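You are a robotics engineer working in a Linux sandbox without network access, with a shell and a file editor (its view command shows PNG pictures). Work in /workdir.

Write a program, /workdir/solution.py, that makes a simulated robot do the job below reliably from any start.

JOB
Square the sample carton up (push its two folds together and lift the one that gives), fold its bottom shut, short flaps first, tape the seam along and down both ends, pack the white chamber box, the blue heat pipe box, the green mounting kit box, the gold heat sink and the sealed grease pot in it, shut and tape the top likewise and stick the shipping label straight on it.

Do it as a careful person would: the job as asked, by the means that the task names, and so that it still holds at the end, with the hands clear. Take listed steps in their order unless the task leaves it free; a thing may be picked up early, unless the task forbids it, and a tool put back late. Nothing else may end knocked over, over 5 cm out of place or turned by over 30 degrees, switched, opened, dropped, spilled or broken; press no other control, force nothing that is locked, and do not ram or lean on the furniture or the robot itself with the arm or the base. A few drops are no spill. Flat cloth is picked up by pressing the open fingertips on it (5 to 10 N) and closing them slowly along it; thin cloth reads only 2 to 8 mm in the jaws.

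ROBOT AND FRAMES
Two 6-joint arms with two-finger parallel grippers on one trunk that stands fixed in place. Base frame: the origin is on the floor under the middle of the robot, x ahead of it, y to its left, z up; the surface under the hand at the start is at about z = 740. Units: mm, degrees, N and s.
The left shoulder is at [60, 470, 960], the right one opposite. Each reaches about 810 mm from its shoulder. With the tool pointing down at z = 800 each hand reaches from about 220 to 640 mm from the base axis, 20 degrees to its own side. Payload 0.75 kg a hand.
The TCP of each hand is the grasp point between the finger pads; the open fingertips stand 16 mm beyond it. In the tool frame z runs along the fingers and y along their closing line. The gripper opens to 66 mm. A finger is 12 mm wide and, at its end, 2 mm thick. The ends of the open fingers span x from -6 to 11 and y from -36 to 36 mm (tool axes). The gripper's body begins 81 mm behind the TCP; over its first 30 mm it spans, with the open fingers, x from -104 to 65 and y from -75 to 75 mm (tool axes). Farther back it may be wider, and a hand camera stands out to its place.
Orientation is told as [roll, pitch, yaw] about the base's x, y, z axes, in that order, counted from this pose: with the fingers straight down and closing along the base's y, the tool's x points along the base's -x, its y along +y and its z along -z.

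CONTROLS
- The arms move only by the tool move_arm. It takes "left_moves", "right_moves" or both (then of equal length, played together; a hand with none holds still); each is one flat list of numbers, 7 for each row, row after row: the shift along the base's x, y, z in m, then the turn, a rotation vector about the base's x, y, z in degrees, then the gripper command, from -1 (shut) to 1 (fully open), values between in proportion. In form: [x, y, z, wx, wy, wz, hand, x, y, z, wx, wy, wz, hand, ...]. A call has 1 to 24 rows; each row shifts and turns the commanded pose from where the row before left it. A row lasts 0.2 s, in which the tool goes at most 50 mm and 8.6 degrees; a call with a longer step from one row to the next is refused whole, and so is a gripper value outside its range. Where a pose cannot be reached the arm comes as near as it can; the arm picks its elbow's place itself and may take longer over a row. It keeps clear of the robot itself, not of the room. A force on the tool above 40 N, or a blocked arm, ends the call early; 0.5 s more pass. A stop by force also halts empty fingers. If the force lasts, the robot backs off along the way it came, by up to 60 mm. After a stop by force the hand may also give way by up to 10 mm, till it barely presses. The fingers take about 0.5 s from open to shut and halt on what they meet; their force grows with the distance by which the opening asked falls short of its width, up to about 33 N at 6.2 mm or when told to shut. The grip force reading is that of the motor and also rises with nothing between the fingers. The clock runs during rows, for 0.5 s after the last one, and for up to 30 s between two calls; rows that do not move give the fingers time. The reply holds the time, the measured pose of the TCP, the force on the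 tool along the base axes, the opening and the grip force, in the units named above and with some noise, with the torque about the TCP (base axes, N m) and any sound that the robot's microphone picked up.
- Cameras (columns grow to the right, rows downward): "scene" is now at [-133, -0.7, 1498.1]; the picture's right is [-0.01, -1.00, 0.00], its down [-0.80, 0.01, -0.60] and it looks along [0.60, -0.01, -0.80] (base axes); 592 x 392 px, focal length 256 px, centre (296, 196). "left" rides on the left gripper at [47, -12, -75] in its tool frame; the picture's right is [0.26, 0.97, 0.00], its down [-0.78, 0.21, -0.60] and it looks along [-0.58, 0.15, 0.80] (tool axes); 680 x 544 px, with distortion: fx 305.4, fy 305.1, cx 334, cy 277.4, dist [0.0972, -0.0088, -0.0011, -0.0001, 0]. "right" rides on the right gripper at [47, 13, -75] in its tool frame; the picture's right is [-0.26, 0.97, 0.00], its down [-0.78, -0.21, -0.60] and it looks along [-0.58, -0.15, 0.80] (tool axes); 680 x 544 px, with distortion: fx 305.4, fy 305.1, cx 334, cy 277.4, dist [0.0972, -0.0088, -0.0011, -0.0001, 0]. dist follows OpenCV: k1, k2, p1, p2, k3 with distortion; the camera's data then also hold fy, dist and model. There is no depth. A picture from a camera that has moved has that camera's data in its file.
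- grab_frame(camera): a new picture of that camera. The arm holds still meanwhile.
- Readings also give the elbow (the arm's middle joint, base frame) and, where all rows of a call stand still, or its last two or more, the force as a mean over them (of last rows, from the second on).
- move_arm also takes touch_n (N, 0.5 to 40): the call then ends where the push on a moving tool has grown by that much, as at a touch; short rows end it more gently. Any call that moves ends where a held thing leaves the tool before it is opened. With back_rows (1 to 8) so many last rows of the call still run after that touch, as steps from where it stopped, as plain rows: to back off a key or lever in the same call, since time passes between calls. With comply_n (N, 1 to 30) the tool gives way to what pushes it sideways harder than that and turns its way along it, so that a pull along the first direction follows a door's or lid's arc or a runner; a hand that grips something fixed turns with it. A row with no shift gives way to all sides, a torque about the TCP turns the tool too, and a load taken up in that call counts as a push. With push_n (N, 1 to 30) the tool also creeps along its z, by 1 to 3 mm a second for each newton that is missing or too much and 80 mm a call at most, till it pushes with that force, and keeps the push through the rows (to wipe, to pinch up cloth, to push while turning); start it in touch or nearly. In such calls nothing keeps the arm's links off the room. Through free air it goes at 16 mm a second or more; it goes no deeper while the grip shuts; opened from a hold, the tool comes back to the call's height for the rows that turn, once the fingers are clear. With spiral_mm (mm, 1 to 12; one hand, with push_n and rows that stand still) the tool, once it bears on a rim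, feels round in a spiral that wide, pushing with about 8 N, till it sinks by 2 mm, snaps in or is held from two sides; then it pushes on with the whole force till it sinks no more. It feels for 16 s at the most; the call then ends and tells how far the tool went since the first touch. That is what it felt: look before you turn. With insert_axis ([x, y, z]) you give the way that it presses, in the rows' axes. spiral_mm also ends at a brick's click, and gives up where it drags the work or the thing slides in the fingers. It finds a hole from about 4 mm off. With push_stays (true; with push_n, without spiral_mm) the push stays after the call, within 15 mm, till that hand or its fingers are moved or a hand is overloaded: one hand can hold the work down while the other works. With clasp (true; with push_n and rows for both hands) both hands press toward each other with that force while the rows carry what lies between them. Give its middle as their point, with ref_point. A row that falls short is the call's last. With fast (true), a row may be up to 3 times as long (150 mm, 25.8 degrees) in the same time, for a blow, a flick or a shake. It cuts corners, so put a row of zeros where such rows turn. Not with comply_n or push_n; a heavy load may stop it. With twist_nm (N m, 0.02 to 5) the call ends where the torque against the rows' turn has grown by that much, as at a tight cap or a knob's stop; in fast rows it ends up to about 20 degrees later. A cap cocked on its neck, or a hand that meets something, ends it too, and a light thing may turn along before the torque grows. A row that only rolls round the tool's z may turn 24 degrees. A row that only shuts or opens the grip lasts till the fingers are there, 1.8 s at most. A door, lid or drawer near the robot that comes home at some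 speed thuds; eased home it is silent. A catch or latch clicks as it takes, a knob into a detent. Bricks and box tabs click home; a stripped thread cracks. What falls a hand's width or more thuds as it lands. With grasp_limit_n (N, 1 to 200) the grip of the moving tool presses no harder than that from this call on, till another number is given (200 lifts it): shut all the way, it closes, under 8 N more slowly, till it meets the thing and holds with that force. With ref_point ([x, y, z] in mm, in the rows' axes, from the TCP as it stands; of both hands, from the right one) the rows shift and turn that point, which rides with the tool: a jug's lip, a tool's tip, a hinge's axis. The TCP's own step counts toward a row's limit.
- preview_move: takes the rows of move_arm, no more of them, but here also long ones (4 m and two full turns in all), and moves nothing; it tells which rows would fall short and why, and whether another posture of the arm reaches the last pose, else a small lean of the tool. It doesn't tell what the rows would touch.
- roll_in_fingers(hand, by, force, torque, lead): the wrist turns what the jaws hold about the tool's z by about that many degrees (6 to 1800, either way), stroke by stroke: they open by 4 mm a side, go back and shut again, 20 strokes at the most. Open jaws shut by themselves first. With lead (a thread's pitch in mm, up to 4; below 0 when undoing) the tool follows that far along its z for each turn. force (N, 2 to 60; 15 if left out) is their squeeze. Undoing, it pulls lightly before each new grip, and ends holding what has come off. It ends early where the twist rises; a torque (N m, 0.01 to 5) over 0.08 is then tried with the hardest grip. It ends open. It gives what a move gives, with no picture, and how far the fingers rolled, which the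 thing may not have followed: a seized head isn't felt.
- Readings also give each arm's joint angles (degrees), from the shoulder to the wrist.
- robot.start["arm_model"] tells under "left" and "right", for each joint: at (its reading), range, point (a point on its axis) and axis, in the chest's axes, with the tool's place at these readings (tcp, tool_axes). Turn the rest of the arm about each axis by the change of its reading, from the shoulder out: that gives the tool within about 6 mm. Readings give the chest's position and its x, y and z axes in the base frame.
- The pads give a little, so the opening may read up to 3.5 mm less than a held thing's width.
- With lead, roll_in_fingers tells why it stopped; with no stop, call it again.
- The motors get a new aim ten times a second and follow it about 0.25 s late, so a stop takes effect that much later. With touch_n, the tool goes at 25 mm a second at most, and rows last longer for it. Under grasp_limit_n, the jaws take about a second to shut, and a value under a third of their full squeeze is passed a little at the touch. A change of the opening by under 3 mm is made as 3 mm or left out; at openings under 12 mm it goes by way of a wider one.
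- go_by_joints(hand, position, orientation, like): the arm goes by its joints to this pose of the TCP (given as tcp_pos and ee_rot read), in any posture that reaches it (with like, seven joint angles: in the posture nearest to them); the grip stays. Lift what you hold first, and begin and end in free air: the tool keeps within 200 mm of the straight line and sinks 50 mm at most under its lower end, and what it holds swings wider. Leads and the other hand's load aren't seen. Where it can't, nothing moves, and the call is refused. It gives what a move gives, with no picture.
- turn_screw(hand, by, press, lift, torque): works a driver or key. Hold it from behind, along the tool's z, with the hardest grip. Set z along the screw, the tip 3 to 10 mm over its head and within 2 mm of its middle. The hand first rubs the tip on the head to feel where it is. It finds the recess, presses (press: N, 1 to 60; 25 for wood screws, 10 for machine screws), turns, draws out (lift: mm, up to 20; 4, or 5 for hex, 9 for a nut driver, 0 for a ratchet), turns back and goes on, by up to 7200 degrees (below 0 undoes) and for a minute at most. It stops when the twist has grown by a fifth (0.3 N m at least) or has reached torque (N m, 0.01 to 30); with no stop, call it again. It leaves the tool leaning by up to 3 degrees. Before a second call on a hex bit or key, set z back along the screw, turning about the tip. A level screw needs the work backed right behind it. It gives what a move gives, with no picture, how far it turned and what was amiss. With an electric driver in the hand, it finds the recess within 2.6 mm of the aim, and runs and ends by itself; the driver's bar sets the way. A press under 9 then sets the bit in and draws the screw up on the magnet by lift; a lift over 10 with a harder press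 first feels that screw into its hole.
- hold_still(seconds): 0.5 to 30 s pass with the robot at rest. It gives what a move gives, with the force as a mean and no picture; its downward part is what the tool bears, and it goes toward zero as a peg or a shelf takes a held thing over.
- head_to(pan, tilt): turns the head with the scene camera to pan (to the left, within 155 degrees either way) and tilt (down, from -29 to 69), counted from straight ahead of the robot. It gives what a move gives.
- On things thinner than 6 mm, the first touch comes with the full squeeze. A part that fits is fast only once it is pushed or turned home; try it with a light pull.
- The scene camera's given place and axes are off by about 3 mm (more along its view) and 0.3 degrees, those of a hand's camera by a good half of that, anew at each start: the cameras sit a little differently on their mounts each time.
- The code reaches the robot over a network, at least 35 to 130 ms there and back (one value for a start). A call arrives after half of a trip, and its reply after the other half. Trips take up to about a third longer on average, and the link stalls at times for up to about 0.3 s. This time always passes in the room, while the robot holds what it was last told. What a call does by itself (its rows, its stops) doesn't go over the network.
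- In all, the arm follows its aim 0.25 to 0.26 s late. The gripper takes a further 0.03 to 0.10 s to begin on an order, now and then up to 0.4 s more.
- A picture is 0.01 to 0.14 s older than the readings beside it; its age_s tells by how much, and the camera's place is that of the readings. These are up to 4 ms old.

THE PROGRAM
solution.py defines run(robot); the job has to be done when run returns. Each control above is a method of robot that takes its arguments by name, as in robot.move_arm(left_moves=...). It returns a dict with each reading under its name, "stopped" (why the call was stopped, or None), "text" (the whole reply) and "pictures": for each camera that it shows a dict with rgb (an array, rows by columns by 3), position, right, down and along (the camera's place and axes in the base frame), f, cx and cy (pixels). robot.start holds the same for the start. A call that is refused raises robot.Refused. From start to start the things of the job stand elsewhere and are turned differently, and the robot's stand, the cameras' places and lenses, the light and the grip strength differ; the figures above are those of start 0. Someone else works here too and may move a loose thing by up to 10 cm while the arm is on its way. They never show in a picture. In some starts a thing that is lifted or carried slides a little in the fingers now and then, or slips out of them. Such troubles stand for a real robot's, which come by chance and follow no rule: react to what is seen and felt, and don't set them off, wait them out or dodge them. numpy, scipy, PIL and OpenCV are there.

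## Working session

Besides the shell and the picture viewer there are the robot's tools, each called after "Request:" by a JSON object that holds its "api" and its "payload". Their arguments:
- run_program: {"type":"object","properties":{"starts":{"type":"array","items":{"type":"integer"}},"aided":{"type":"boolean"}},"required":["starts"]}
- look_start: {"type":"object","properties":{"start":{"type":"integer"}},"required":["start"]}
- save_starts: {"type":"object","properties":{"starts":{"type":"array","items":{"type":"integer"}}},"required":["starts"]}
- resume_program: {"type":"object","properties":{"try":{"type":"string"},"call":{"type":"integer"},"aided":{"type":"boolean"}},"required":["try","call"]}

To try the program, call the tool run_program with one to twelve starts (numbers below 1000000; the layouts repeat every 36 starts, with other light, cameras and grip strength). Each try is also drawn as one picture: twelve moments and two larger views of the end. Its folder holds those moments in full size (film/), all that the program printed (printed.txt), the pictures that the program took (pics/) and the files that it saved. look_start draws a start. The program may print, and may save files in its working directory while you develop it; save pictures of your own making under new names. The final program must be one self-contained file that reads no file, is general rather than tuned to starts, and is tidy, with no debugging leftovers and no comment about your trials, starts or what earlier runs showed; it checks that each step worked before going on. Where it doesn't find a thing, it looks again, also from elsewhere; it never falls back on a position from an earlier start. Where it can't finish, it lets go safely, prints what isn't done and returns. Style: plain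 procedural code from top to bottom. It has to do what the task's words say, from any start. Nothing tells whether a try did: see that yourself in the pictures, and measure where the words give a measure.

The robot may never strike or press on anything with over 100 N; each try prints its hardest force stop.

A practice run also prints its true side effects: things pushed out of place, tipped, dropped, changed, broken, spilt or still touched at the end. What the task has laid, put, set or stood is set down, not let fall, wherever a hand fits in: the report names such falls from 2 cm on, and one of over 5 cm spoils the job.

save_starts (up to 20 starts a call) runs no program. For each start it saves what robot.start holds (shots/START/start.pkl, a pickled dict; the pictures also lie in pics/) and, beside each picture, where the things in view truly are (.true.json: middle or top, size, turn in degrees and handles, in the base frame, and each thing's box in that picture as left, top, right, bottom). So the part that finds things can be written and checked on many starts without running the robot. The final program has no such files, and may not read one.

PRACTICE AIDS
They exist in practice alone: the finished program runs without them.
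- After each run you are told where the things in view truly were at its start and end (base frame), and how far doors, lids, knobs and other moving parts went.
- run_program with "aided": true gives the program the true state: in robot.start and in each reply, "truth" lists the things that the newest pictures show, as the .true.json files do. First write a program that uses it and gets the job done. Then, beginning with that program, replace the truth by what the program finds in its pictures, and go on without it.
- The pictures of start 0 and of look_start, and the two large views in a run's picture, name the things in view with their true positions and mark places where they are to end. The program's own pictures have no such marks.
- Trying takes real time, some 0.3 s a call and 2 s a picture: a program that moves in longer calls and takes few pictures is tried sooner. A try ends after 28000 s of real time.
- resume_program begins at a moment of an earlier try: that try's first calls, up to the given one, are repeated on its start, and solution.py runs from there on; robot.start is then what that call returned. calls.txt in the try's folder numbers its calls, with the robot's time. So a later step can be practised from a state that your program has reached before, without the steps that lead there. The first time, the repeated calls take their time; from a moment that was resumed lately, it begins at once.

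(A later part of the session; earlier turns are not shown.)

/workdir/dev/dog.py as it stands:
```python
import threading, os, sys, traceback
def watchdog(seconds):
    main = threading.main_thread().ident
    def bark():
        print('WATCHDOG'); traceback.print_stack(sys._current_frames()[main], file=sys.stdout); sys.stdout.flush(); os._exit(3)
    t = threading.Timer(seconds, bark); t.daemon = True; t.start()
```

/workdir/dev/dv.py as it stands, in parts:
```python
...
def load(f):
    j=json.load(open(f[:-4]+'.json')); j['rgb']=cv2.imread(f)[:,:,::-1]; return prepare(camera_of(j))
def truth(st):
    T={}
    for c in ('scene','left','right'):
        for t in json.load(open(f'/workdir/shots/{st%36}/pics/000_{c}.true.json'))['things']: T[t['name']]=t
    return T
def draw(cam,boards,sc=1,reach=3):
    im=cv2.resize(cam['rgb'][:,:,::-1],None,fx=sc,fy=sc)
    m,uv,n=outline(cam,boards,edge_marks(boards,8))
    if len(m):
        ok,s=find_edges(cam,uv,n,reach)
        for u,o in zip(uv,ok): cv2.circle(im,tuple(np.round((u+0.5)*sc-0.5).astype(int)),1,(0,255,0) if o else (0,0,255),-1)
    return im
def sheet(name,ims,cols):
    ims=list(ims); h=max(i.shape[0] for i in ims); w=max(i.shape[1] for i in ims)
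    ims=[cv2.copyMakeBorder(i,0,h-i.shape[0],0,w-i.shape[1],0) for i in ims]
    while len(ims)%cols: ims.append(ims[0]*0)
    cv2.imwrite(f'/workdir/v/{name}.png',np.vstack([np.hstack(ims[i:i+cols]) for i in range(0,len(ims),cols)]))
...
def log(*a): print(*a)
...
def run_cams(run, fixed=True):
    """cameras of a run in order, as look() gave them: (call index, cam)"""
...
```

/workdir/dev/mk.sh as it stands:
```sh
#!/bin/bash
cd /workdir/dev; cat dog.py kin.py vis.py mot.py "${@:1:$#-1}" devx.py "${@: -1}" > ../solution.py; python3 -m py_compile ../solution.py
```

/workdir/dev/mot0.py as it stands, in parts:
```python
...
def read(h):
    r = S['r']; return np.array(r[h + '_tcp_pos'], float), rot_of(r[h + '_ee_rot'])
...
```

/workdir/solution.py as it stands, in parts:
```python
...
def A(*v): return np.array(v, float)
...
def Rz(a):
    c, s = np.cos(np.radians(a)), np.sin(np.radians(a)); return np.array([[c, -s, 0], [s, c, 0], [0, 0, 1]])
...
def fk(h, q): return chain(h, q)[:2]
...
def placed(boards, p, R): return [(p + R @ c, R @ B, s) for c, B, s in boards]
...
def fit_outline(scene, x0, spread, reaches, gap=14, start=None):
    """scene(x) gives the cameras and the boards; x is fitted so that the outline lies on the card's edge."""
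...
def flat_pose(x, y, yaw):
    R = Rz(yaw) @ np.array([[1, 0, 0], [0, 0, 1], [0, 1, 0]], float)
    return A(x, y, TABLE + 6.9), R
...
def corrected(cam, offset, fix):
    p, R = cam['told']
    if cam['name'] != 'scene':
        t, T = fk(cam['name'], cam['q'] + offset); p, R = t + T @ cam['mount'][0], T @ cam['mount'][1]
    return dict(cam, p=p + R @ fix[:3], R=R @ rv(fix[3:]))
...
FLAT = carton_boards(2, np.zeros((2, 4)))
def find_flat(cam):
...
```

```bash
cd /workdir
cd dev; cat > t.py <<'EOF'
from dv import *
import dv
def cal(cams,flat,spread):
    def world(x):
        offset = {'left': x[3:9], 'right': x[9:15]}; fix = {'left': x[15:21], 'right': x[21:27], 'scene': x[27:33]}
        return [corrected(c, offset.get(c['name']), fix[c['name']]) for c in cams], placed(FLAT, *flat_pose(*x[:3]))
    x,n,e,t=fit_outline(world, np.r_[flat, np.zeros(30)], spread, [45, 30, 20, 10, 5, 3, 3,2,2], gap=10)
    return x,n,e,t,world
def tr(st):
    T=truth(st); c=np.array(T['sample carton']['centre']); d=np.array(T['sample carton back wall']['pivot'])-c; yaw=np.degrees(np.arctan2(d[1],d[0])); m=c+Rz(yaw)@A(85,0,0); return A(m[0],m[1],yaw)
if __name__=='__main__':
  sp=np.r_[10, 10, 2, [.5, .5, .5, 1.5, 1.5, 1.5] * 2, [0.6, 0.6, 1, 0.08, 0.08, 0.08] * 2, 3, 3, 5, 0.3, 0.3, 0.3]
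  for st in (0,5):
    run='005_start%d'%st
    fs=sorted(glob.glob(f'/workdir/runs/{run}/pics/*t.png'))[2:]; lines=[l for l in open(f'/workdir/runs/{run}/printed.txt').read().splitlines() if ' t=' in l]
    cams=[]
    for f,l in zip(fs,lines):
        raw=load(f); h=raw['name']=l.split()[1]; raw['q']=np.array(re.search(r'q \[(.*?)\]',l).group(1).split(),float); p,R=fk(h,raw['q']); raw['mount']=(R.T@(raw['p']-p),R.T@raw['R']); raw['told']=(raw['p'],raw['R']); cams.append(raw)
    C=run_cams('006_start%d'%st,False)[:11]
    for name,cs,dark in (('new',C,.3),('new',C,.15),('old',C[:1]+cams,.3),('old/4',C[:1]+cams[::4],.3),('old/4',C[:1]+cams[1::4],.3)):
        for c in cs: c['dark']=dark*np.percentile(c['light'],90)
        x,n,e,t,w=cal(cs,find_flat(C[0]),sp); print(st,name,dark,x[:3]-tr(st),n,t,round(e,2),x[3:9],x[9:15],x[15:18],x[21:24])
        if name=='new' and st==5:
            cc,B=w(x); sheet('m',[draw(cc[i],B,2)[:700] for i in (1,7)],1)
EOF
time timeout 300 python3 t.py
```

```text
0 new 0.3 [-3.23  0.99 -0.07] 521 1062 0.1 [ 0.76  0.23 -0.36 -1.09  2.1   0.82] [ 0.93 -0.2  -0.04 -1.86  1.19 -0.09] [0.55 0.68 0.69] [ 0.48 -0.15 -0.48]
0 new 0.15 [-3.06  1.15 -0.01] 541 1062 0.1 [ 0.76  0.22 -0.35 -1.09  2.08  0.79] [ 0.93 -0.18 -0.08 -1.85  1.21 -0.13] [0.58 0.68 0.72] [ 0.44 -0.17 -0.38]
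0 old 0.3 [-3.47  0.52  0.27] 2199 5489 0.12 [ 0.78  0.26 -0.36 -1.22  2.14  0.53] [ 0.89 -0.05 -0.23 -1.87  1.37 -0.31] [0.91 0.36 0.65] [ 0.82 -0.06 -0.36]
0 old/4 0.3 [-3.19  0.59  0.34] 680 1356 0.11 [ 0.78  0.26 -0.38 -1.19  2.12  0.38] [ 0.88 -0.28  0.07 -1.86  1.18 -0.34] [0.72 0.35 0.38] [ 0.36 -0.16  0.04]
0 old/4 0.3 [-3.76  0.96  0.28] 642 1566 0.12 [ 0.73  0.27 -0.33 -1.2   2.11  0.5 ] [ 0.89 -0.23 -0.04 -1.85  1.25 -0.35] [0.85 0.43 0.62] [ 0.17 -0.04  0.17]
5 new 0.3 [-1.49 -2.01 -0.05] 493 960 0.11 [ 0.05  0.18 -0.42 -1.33  0.14  0.45] [-0.15  0.09 -0.28 -0.94  1.07 -2.41] [-0.59  0.19  0.65] [-0.07  0.36  0.01]
5 new 0.15 [-1.65 -2.05 -0.08] 471 966 0.11 [ 0.03  0.19 -0.42 -1.33  0.14  0.46] [-0.13  0.07 -0.26 -0.94  1.06 -2.41] [-0.63  0.22  0.57] [-0.06  0.47 -0.07]
5 old 0.3 [-1.21 -2.51 -0.17] 2225 5374 0.13 [ 0.06 -0.02 -0.27 -1.29  0.11  0.59] [-0.02  0.11 -0.14 -0.89  0.84 -2.34] [-0.52 -0.55  0.28] [-0.16  0.83 -0.99]
5 old/4 0.3 [-0.59 -1.54 -0.23] 670 1561 0.11 [ 0.1   0.18 -0.44 -1.28  0.14  0.7 ] [ 0.17  0.03 -0.28 -0.97  0.81 -2.12] [-0.38 -0.11 -0.67] [-0.15  0.54 -0.44]
5 old/4 0.3 [-1.52 -2.98 -0.09] 749 1466 0.08 [ 0.09 -0.2  -0.1  -1.3   0.09  0.62] [ 0.09  0.15 -0.11 -0.83  0.78 -2.39] [-0.26 -0.3   0.5 ] [-0.14  0.05 -0.53]
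real	0m22.806s
user	0m26.222s
sys	0m0.432s
```

View /workdir/v/m.png

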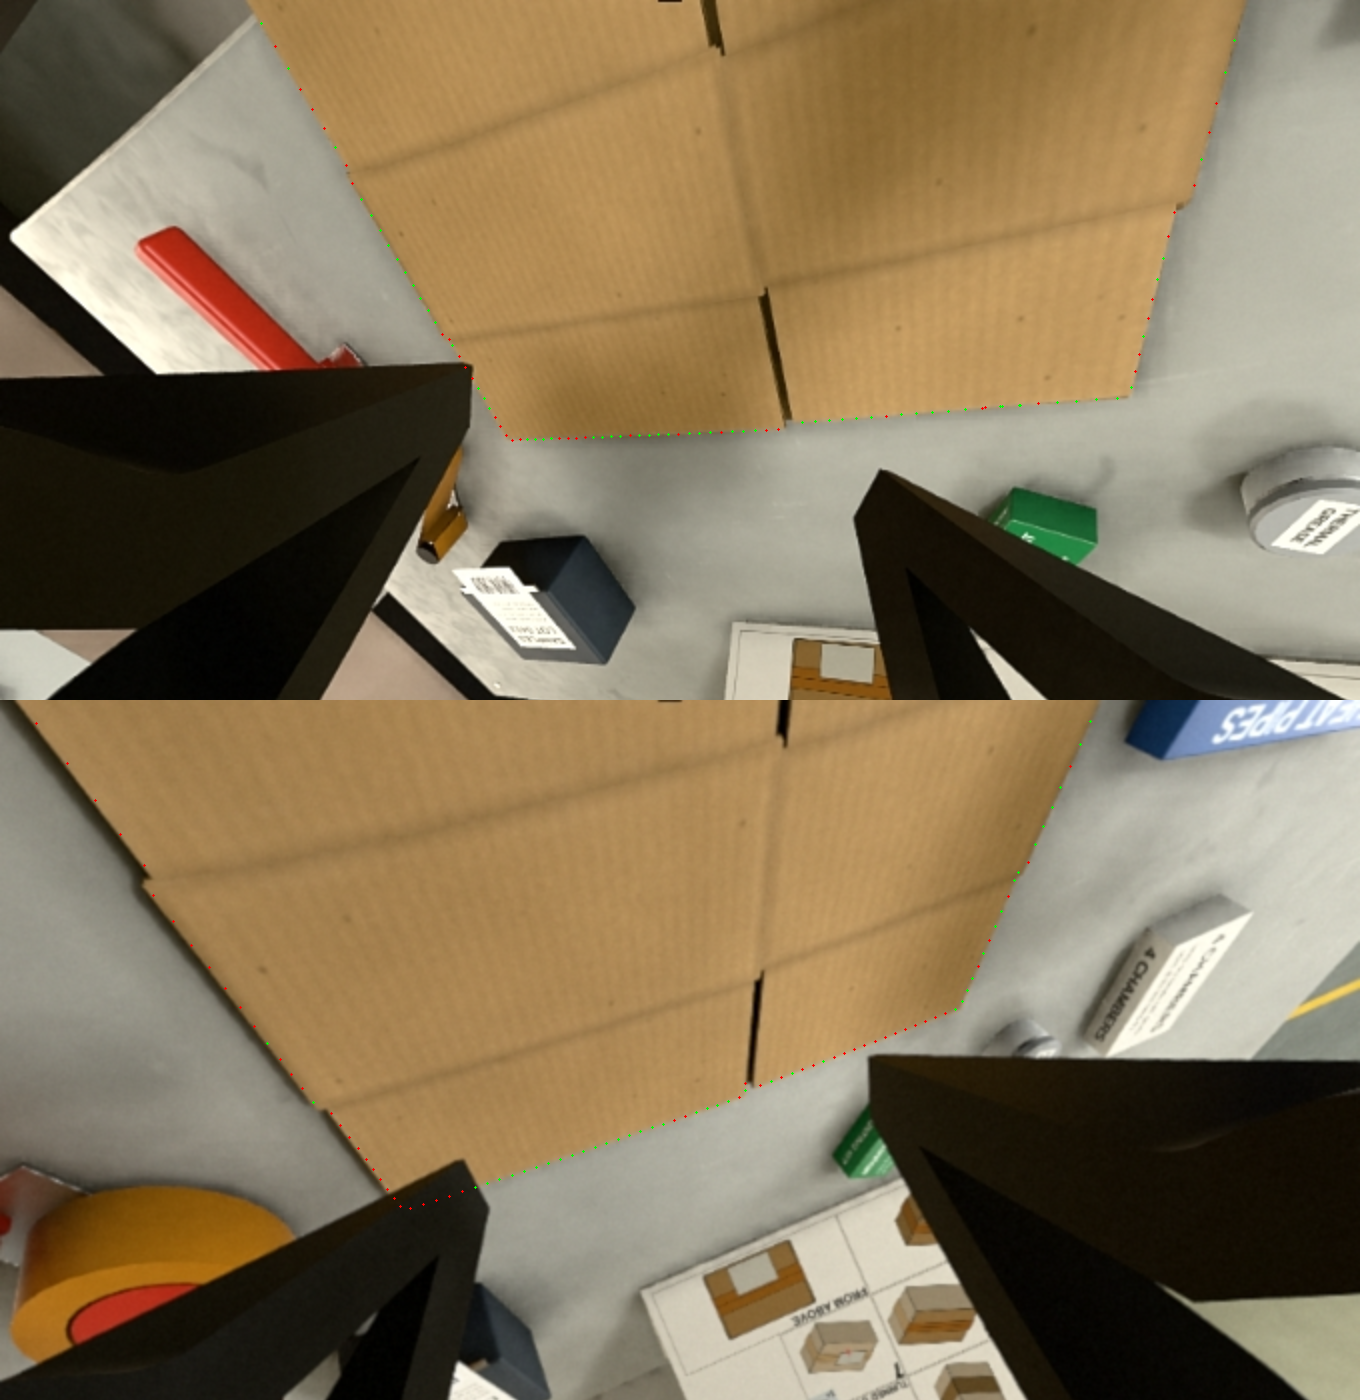

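```bash
cd /workdir; ls dev; wc -l dev/*.py; cat dev/mk.sh
```

```text
cal.pkl
calfit.py
calmod.py
devx.py
dog.py
dv.py
e1.py
e2.py
e3.py
kin.py
lib0.py
mk.sh
mont.py
mot.py
mot0.py
t.py
vis.py
   20 dev/calfit.py
   26 dev/calmod.py
   34 dev/devx.py
    6 dev/dog.py
   39 dev/dv.py
   23 dev/e1.py
   30 dev/e2.py
   29 dev/e3.py
   70 dev/kin.py
   48 dev/lib0.py
   14 dev/mont.py
  130 dev/mot.py
   53 dev/mot0.py
   24 dev/t.py
   98 dev/vis.py
  644 total
#!/bin/bash
cd /workdir/dev; cat dog.py kin.py vis.py mot.py "${@:1:$#-1}" devx.py "${@: -1}" > ../solution.py; python3 -m py_compile ../solution.py
```

```bash
cd /workdir; cat dev/dog.py dev/kin.py dev/mot.py
```

```text
import threading, os, sys, traceback
def watchdog(seconds):
    main = threading.main_thread().ident
    def bark():
        print('WATCHDOG'); traceback.print_stack(sys._current_frames()[main], file=sys.stdout); sys.stdout.flush(); os._exit(3)
    t = threading.Timer(seconds, bark); t.daemon = True; t.start()
import numpy as np, cv2, time, pickle
from scipy.spatial.transform import Rotation as Rot
from scipy.optimize import least_squares
DOWN = np.diag([-1.0, 1.0, -1.0])
SIDE = {'left': -1.0, 'right': 1.0}
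LIMITS = np.array([[-175, 175], [-104, 70], [2, 178], [-175, 175], [-105, 126], [-175, 175]], float)
def A(*v): return np.array(v, float)
def unit(v):
    v = np.asarray(v, float); return v / np.linalg.norm(v)
def rot_of(rpy): return Rot.from_euler('xyz', rpy, degrees=True).as_matrix() @ DOWN
def rpy_of(R): return Rot.from_matrix(R @ DOWN).as_euler('xyz', degrees=True)
def rv(v): return cv2.Rodrigues(np.radians(np.asarray(v, float)))[0]
def rvof(R): return np.degrees(Rot.from_matrix(R).as_rotvec())
def Rx(a):
    c, s = np.cos(np.radians(a)), np.sin(np.radians(a)); return np.array([[1, 0, 0], [0, c, -s], [0, s, c]])
def Ry(a):
    c, s = np.cos(np.radians(a)), np.sin(np.radians(a)); return np.array([[c, 0, s], [0, 1, 0], [-s, 0, c]])
def Rz(a):
    c, s = np.cos(np.radians(a)), np.sin(np.radians(a)); return np.array([[c, -s, 0], [s, c, 0], [0, 0, 1]])
def wrap(a): return (a + 180) % 360 - 180
def frame(z, y=None, x=None):
    z = unit(z)
    if y is not None:
        y = np.asarray(y, float); y = unit(y - z * (y @ z)); x = np.cross(y, z)
    else:
        x = np.asarray(x, float); x = unit(x - z * (x @ z)); y = np.cross(z, x)
    return np.column_stack([x, y, z])
def shoulder(h): return A(60, -470 * SIDE[h], 960)
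def chain(h, q):
    R1 = Rz(q[0]); R2 = R1 @ Ry(q[1]); R3 = R2 @ Ry(q[2]); R4 = R3 @ Rz(q[3]); R5 = R4 @ Ry(q[4]); R6 = R5 @ Rz(q[5])
    s = shoulder(h); e = s + R2 @ A(59.55, 0, 300); w = e + 300 * R3[:, 2]
    return w + 199.7 * R6[:, 2], R6, np.array([s, s, e, e, w, w]), np.array([R1[:, 2], R2[:, 1], R3[:, 1], R4[:, 2], R5[:, 1], R6[:, 2]])
def fk(h, q): return chain(h, q)[:2]
def ik(h, p, R, near=None, margin=1.0):
    w = p - 199.7 * R[:, 2] - shoulder(h)
    up, d = np.hypot(59.55, 300), np.linalg.norm(w)
    c = (d * d - up * up - 300 ** 2) / (2 * up * 300)
    if abs(c) > 0.995: return None
    bend = np.arccos(c); lean = np.degrees(np.arctan2(59.55, 300))
    a1 = np.degrees(np.arctan2(w[1], w[0]))
    a2 = np.degrees(np.arctan2(np.hypot(w[0], w[1]), w[2]) - np.arctan2(300 * np.sin(bend), up + 300 * np.cos(bend))) - lean
    a3 = np.degrees(bend) + lean
    M = (Rz(a1) @ Ry(a2 + a3)).T @ R
    out = []
    for s in (1, -1):
        q = A(a1, a2, a3, np.degrees(np.arctan2(s * M[1, 2], s * M[0, 2])), s * np.degrees(np.arccos(np.clip(M[2, 2], -1, 1))), np.degrees(np.arctan2(s * M[2, 1], -s * M[2, 0])))
        if np.all(q > LIMITS[:, 0] + margin) and np.all(q < LIMITS[:, 1] - margin): out.append(q)
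    if not out: return None
    near = A(0, 0, 90, 0, 60, 0) if near is None else near
    return min(out, key=lambda q: np.abs(q - near)[3:].sum())
def joints_of(r, h):
    q = np.array(r[h + '_joint angles'], float)[[0, 1, 3, 4, 5, 6]]
    return q * A(SIDE[h], 1, 1, SIDE[h], 1, SIDE[h])
def project(cam, P):
    c = (np.asarray(P, float) - cam['p']) @ cam['R']
    z = np.maximum(c[..., 2], 1e-3); x, y = c[..., 0] / z, c[..., 1] / z
    k1, k2, p1, p2 = cam['dist'][:4]
    r2 = np.minimum(x * x + y * y, 3.5); g = 1 + k1 * r2 + k2 * r2 * r2
    return np.stack([cam['fx'] * (x * g + 2 * p1 * x * y + p2 * (r2 + 2 * x * x)) + cam['cx'], cam['fy'] * (y * g + p1 * (r2 + 2 * y * y) + 2 * p2 * x * y) + cam['cy']], -1)
def rays(cam, uv):
    uv = np.asarray(uv, float).reshape(-1, 1, 2)
    K = np.array([[cam['fx'], 0, cam['cx']], [0, cam['fy'], cam['cy']], [0, 0, 1]])
    xy = cv2.undistortPoints(uv, K, cam['dist']).reshape(-1, 2)
    return np.column_stack([xy, np.ones(len(xy))]) @ cam['R'].T
def on_plane(cam, uv, z):
    d = rays(cam, uv); return cam['p'] + d * ((z - cam['p'][2]) / d[:, 2])[:, None]
def camera_of(pic):
    R = np.column_stack([pic['right'], pic['down'], pic['along']]).astype(float)
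    u, _, v = np.linalg.svd(R)
    return {'p': np.array(pic['position'], float), 'R': u @ v, 'fx': float(pic['f']), 'fy': float(pic.get('fy', pic['f'])), 'cx': float(pic['cx']), 'cy': float(pic['cy']), 'dist': np.array(pic.get('dist', [0] * 5), float), 'rgb': pic.get('rgb')}
S = {}
HANDS = ('left', 'right')
class Trouble(Exception):
    """A step did not work and cannot be mended."""
def read_pose(h):
    r = S['reply']; return np.array(r[h + '_tcp_pos'], float), rot_of(r[h + '_ee_rot'])
def joints(h): return joints_of(S['reply'], h) + S['offset'][h]
def pose(h):
    q = joints_of(S['reply'], h); p, R = read_pose(h)
    (p0, R0), (p1, R1) = fk(h, q), fk(h, q + S['offset'][h])
    return p + p1 - p0, R1 @ R0.T @ R
def force(h): return np.array(S['reply'][h + '_force'], float)
def width(h): return float(S['reply'][h + '_width'])
def begin(robot):
    S.update(robot=robot, reply=robot.start, offset={h: np.zeros(6) for h in HANDS}, fix={c: np.zeros(6) for c in HANDS + ('scene',)}, jaw={h: 66.0 for h in HANDS})
    S['aim'] = {h: read_pose(h) for h in HANDS}
    S['goal'] = {h: joints(h) for h in HANDS}
    S['trim'] = {h: np.zeros(6) for h in HANDS}
def resync(h):
    S['aim'][h] = read_pose(h); S['goal'][h] = joints(h); S['trim'][h] = np.zeros(6)
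def play(paths, **options):
    """paths[h]: list of (true joint angles, jaw opening), one for each row."""
    n = max(len(p) for p in paths.values()); steps = {}
    for h, path in paths.items():
        path = path + path[-1:] * (n - len(path))
        steps[h] = [S['aim'][h]] + [fk(h, q - S['offset'][h] + S['trim'][h]) for q, _ in path]
    rows = {h: [] for h in paths}
    for i in range(n):
        d = {h: (s[i + 1][0] - s[i][0], rvof(s[i + 1][1] @ s[i][1].T)) for h, s in steps.items()}
        parts = max(1, int(np.ceil(max(max(np.linalg.norm(a) / 49, np.linalg.norm(b) / 8.5) for a, b in d.values()))))
        for h, (a, b) in d.items():
            jaw = paths[h][min(i, len(paths[h]) - 1)][1]
            if jaw is not None: S['jaw'][h] = jaw
            rows[h] += [[*(a / parts / 1000), *(b / parts), np.clip(S['jaw'][h] / 33 - 1, -1, 1)]] * parts
    for h in paths: S['aim'][h] = steps[h][-1]; S['goal'][h] = paths[h][-1][0]
    for i in range(0, len(rows[h]), 24):
        S['reply'] = S['robot'].move_arm(**{h + '_moves': [float(v) for row in rows[h][i:i + 24] for v in row] for h in rows}, **options)
        if S['reply']['stopped']:
            for h in paths: resync(h)
            return False
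    return True
def solve(h, p, R, near=None):
    q = ik(h, np.asarray(p, float), R, S['goal'][h] if near is None else near)
    if q is None: raise Trouble(f'the {h} hand cannot reach {np.round(p)}')
    return q
def through(h, poses):
    path, q = [], S['goal'][h]
    for p, R, jaw in poses:
        q = solve(h, p, R, q); path.append((q, jaw))
    return path
def line(a, b, n):
    turn = rvof(b[1] @ a[1].T)
    return [(a[0] + (b[0] - a[0]) * t, rv(turn * t) @ a[1], b[2] if len(b) > 2 else None) for t in np.arange(1, n + 1) / n]
def rows_for(a, b, step):
    return max(1, int(np.ceil(max(np.linalg.norm(b[0] - a[0]) / step, np.linalg.norm(rvof(b[1] @ a[1].T)) / min(8, step / 3)))))
def goal(h): return fk(h, S['goal'][h])
def go(step=40, wait=0, options=None, **goals):
    n = max(rows_for(goal(h), g, step) for h, g in goals.items())
    paths = {h: through(h, line(goal(h), g, n)) for h, g in goals.items()}
    return play({h: p + p[-1:] * wait for h, p in paths.items()}, **(options or {}))
def swing(wait=0, **goals):
    ends = {h: g[0] if len(g) == 2 and len(g[0]) == 6 else solve(h, g[0], g[1]) for h, g in goals.items()}; n = 1
    for h, q in ends.items():
        P = [fk(h, S['goal'][h] + (q - S['goal'][h]) * t) for t in np.linspace(0, 1, 11)]
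        n = max([n, int(np.abs(q - S['goal'][h]).max() / 10) + 1] + [int(10 * max(np.linalg.norm(a[0] - b[0]) / 46, np.linalg.norm(rvof(a[1] @ b[1].T)) / 8)) + 1 for a, b in zip(P, P[1:])])
    return play({h: [(S['goal'][h] + (q - S['goal'][h]) * min(1, (i + 1) / n), goals[h][-1] if not isinstance(goals[h][-1], np.ndarray) else None) for i in range(n + wait)] for h, q in ends.items()})
def jaws(wait=3, options=None, **openings):
    return play({h: [(S['goal'][h], w)] * wait for h, w in openings.items()}, **(options or {}))
def settle(*hands, within=1.5, tries=3):
    for _ in range(tries):
        late = [h for h in hands if np.linalg.norm(pose(h)[0] - goal(h)[0]) > within]
        if not late: return
        for h in late: S['trim'][h] = np.clip(S['trim'][h] + S['goal'][h] - joints(h), -3, 3)
        play({h: [(S['goal'][h], None)] for h in late})
def look(name):
    raw = prepare(camera_of(S['robot'].grab_frame(camera=name)['pictures'][name]))
    raw['name'] = name
    if name != 'scene':
        raw['q'] = joints_of(S['reply'], name); p, R = fk(name, raw['q'])
        raw['mount'] = (R.T @ (raw['p'] - p), R.T @ raw['R'])
    raw['told'] = (raw['p'], raw['R'])
    return corrected(raw, S['offset'].get(name), S['fix'][name])
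def corrected(cam, offset, fix):
    p, R = cam['told']
    if cam['name'] != 'scene':
        t, T = fk(cam['name'], cam['q'] + offset); p, R = t + T @ cam['mount'][0], T @ cam['mount'][1]
    return dict(cam, p=p + R @ fix[:3], R=R @ rv(fix[3:]))
def mirror(h, v): return A(v[0], v[1] * SIDE[h], v[2])
def park(*hands):
    swing(**{h: (A(SIDE[h] * 20, -25, 115, 0, 75, SIDE[h] * 20), 66) for h in hands})
def top_view(cam, image, z, box, cell):
    X, Y = np.meshgrid(np.arange(box[0], box[1], cell), np.arange(box[2], box[3], cell), indexing='ij')
    P = np.stack([X, Y, X * 0 + z], -1); uv = project(cam, P).astype(np.float32)
    uv[(P - cam['p']) @ cam['R'][:, 2] < 10] = -9
    return cv2.remap(image, uv[..., 0], uv[..., 1], cv2.INTER_LINEAR)
FLAT = carton_boards(2, np.zeros((2, 4)))
def find_flat(cam):
    card = np.where(cam['light'] < cam['dark'], 0, np.where((cam['share'] > 0.25) & (cam['share'] < 0.68), 1, -1)).astype(np.float32)
    box, cell = (-20, 800, -560, 400), 5; seen = top_view(cam, card, TABLE + 12, box, cell); best = (-1, None)
    u, v = np.meshgrid(np.arange(-56, 57) * cell, np.arange(-56, 57) * cell, indexing='ij')
    for yaw in range(-140, -39, 3):
        c, s = np.cos(np.radians(yaw)), np.sin(np.radians(yaw)); a, b = np.abs(u * c + v * s), np.abs(v * c - u * s)
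        score = cv2.filter2D(seen, -1, np.where((a < 205) & (b < 137), 1, np.where((a < 225) & (b < 157), -1, 0)).astype(np.float32), borderType=cv2.BORDER_CONSTANT)
        i, j = np.unravel_index(score.argmax(), score.shape)
        if score[i, j] > best[0]: best = (score[i, j], A(box[0] + i * cell, box[2] + j * cell, yaw))
    if best[0] < 2200: return None
    x, n, _, _ = fit_outline(lambda x: ([cam], placed(FLAT, *flat_pose(*x))), best[1], [20, 20, 5], [6, 4, 3])
    return x if n > 20 else None
def calibrate(scene, flat):
    mid = A(flat[0], flat[1], TABLE); cams = [scene]
    for h in HANDS:
        for offset, roll in (((-20, -120, 270), 10), ((-120, -90, 240), 75), ((-20, -270, 200), 130), ((100, -170, 230), -10), ((-40, -200, 280), -90)):
            p = np.clip(mid + mirror(h, offset), (260, -900, 0), (560, 900, 2000))
            for _ in range(12):
                q = ik(h, p, frame(mid - p, x=A(-1, 0, 0)), margin=0)
                if q is not None and q[2] > 40: break
                p = p + 15 * unit(shoulder(h) - p) * A(1, 1, 0)
            else: continue
            q[5] = roll * SIDE[h]
            swing(wait=2, **{h: (q, 66)}); cams.append(look(h))
        park(h)
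    def world(x):
        offset = {'left': x[3:9], 'right': x[9:15]}; fix = {'left': x[15:21], 'right': x[21:27], 'scene': x[27:33]}
        return [corrected(c, offset.get(c['name']), fix[c['name']]) for c in cams], placed(FLAT, *flat_pose(*x[:3]))
    spread = np.r_[10, 10, 2, [1, 1, 1, 2.5, 2.5, 2.5] * 2, [0.6, 0.6, 1, 0.08, 0.08, 0.08] * 2, 3, 3, 5, 0.3, 0.3, 0.3]
    x, n, error, total = fit_outline(world, np.r_[flat, np.zeros(30)], spread, [45, 30, 20, 10, 5, 3, 3], gap=10)
    S['offset'] = {'left': x[3:9], 'right': x[9:15]}; S['fix'] = {'left': x[15:21], 'right': x[21:27], 'scene': x[27:33]}
    for h in HANDS: S['goal'][h] = S['goal'][h] + S['offset'][h]
    log('calibrated', x[:3], n, total, error, x[3:9], x[9:15], x[15:])
    return x[:3]
```

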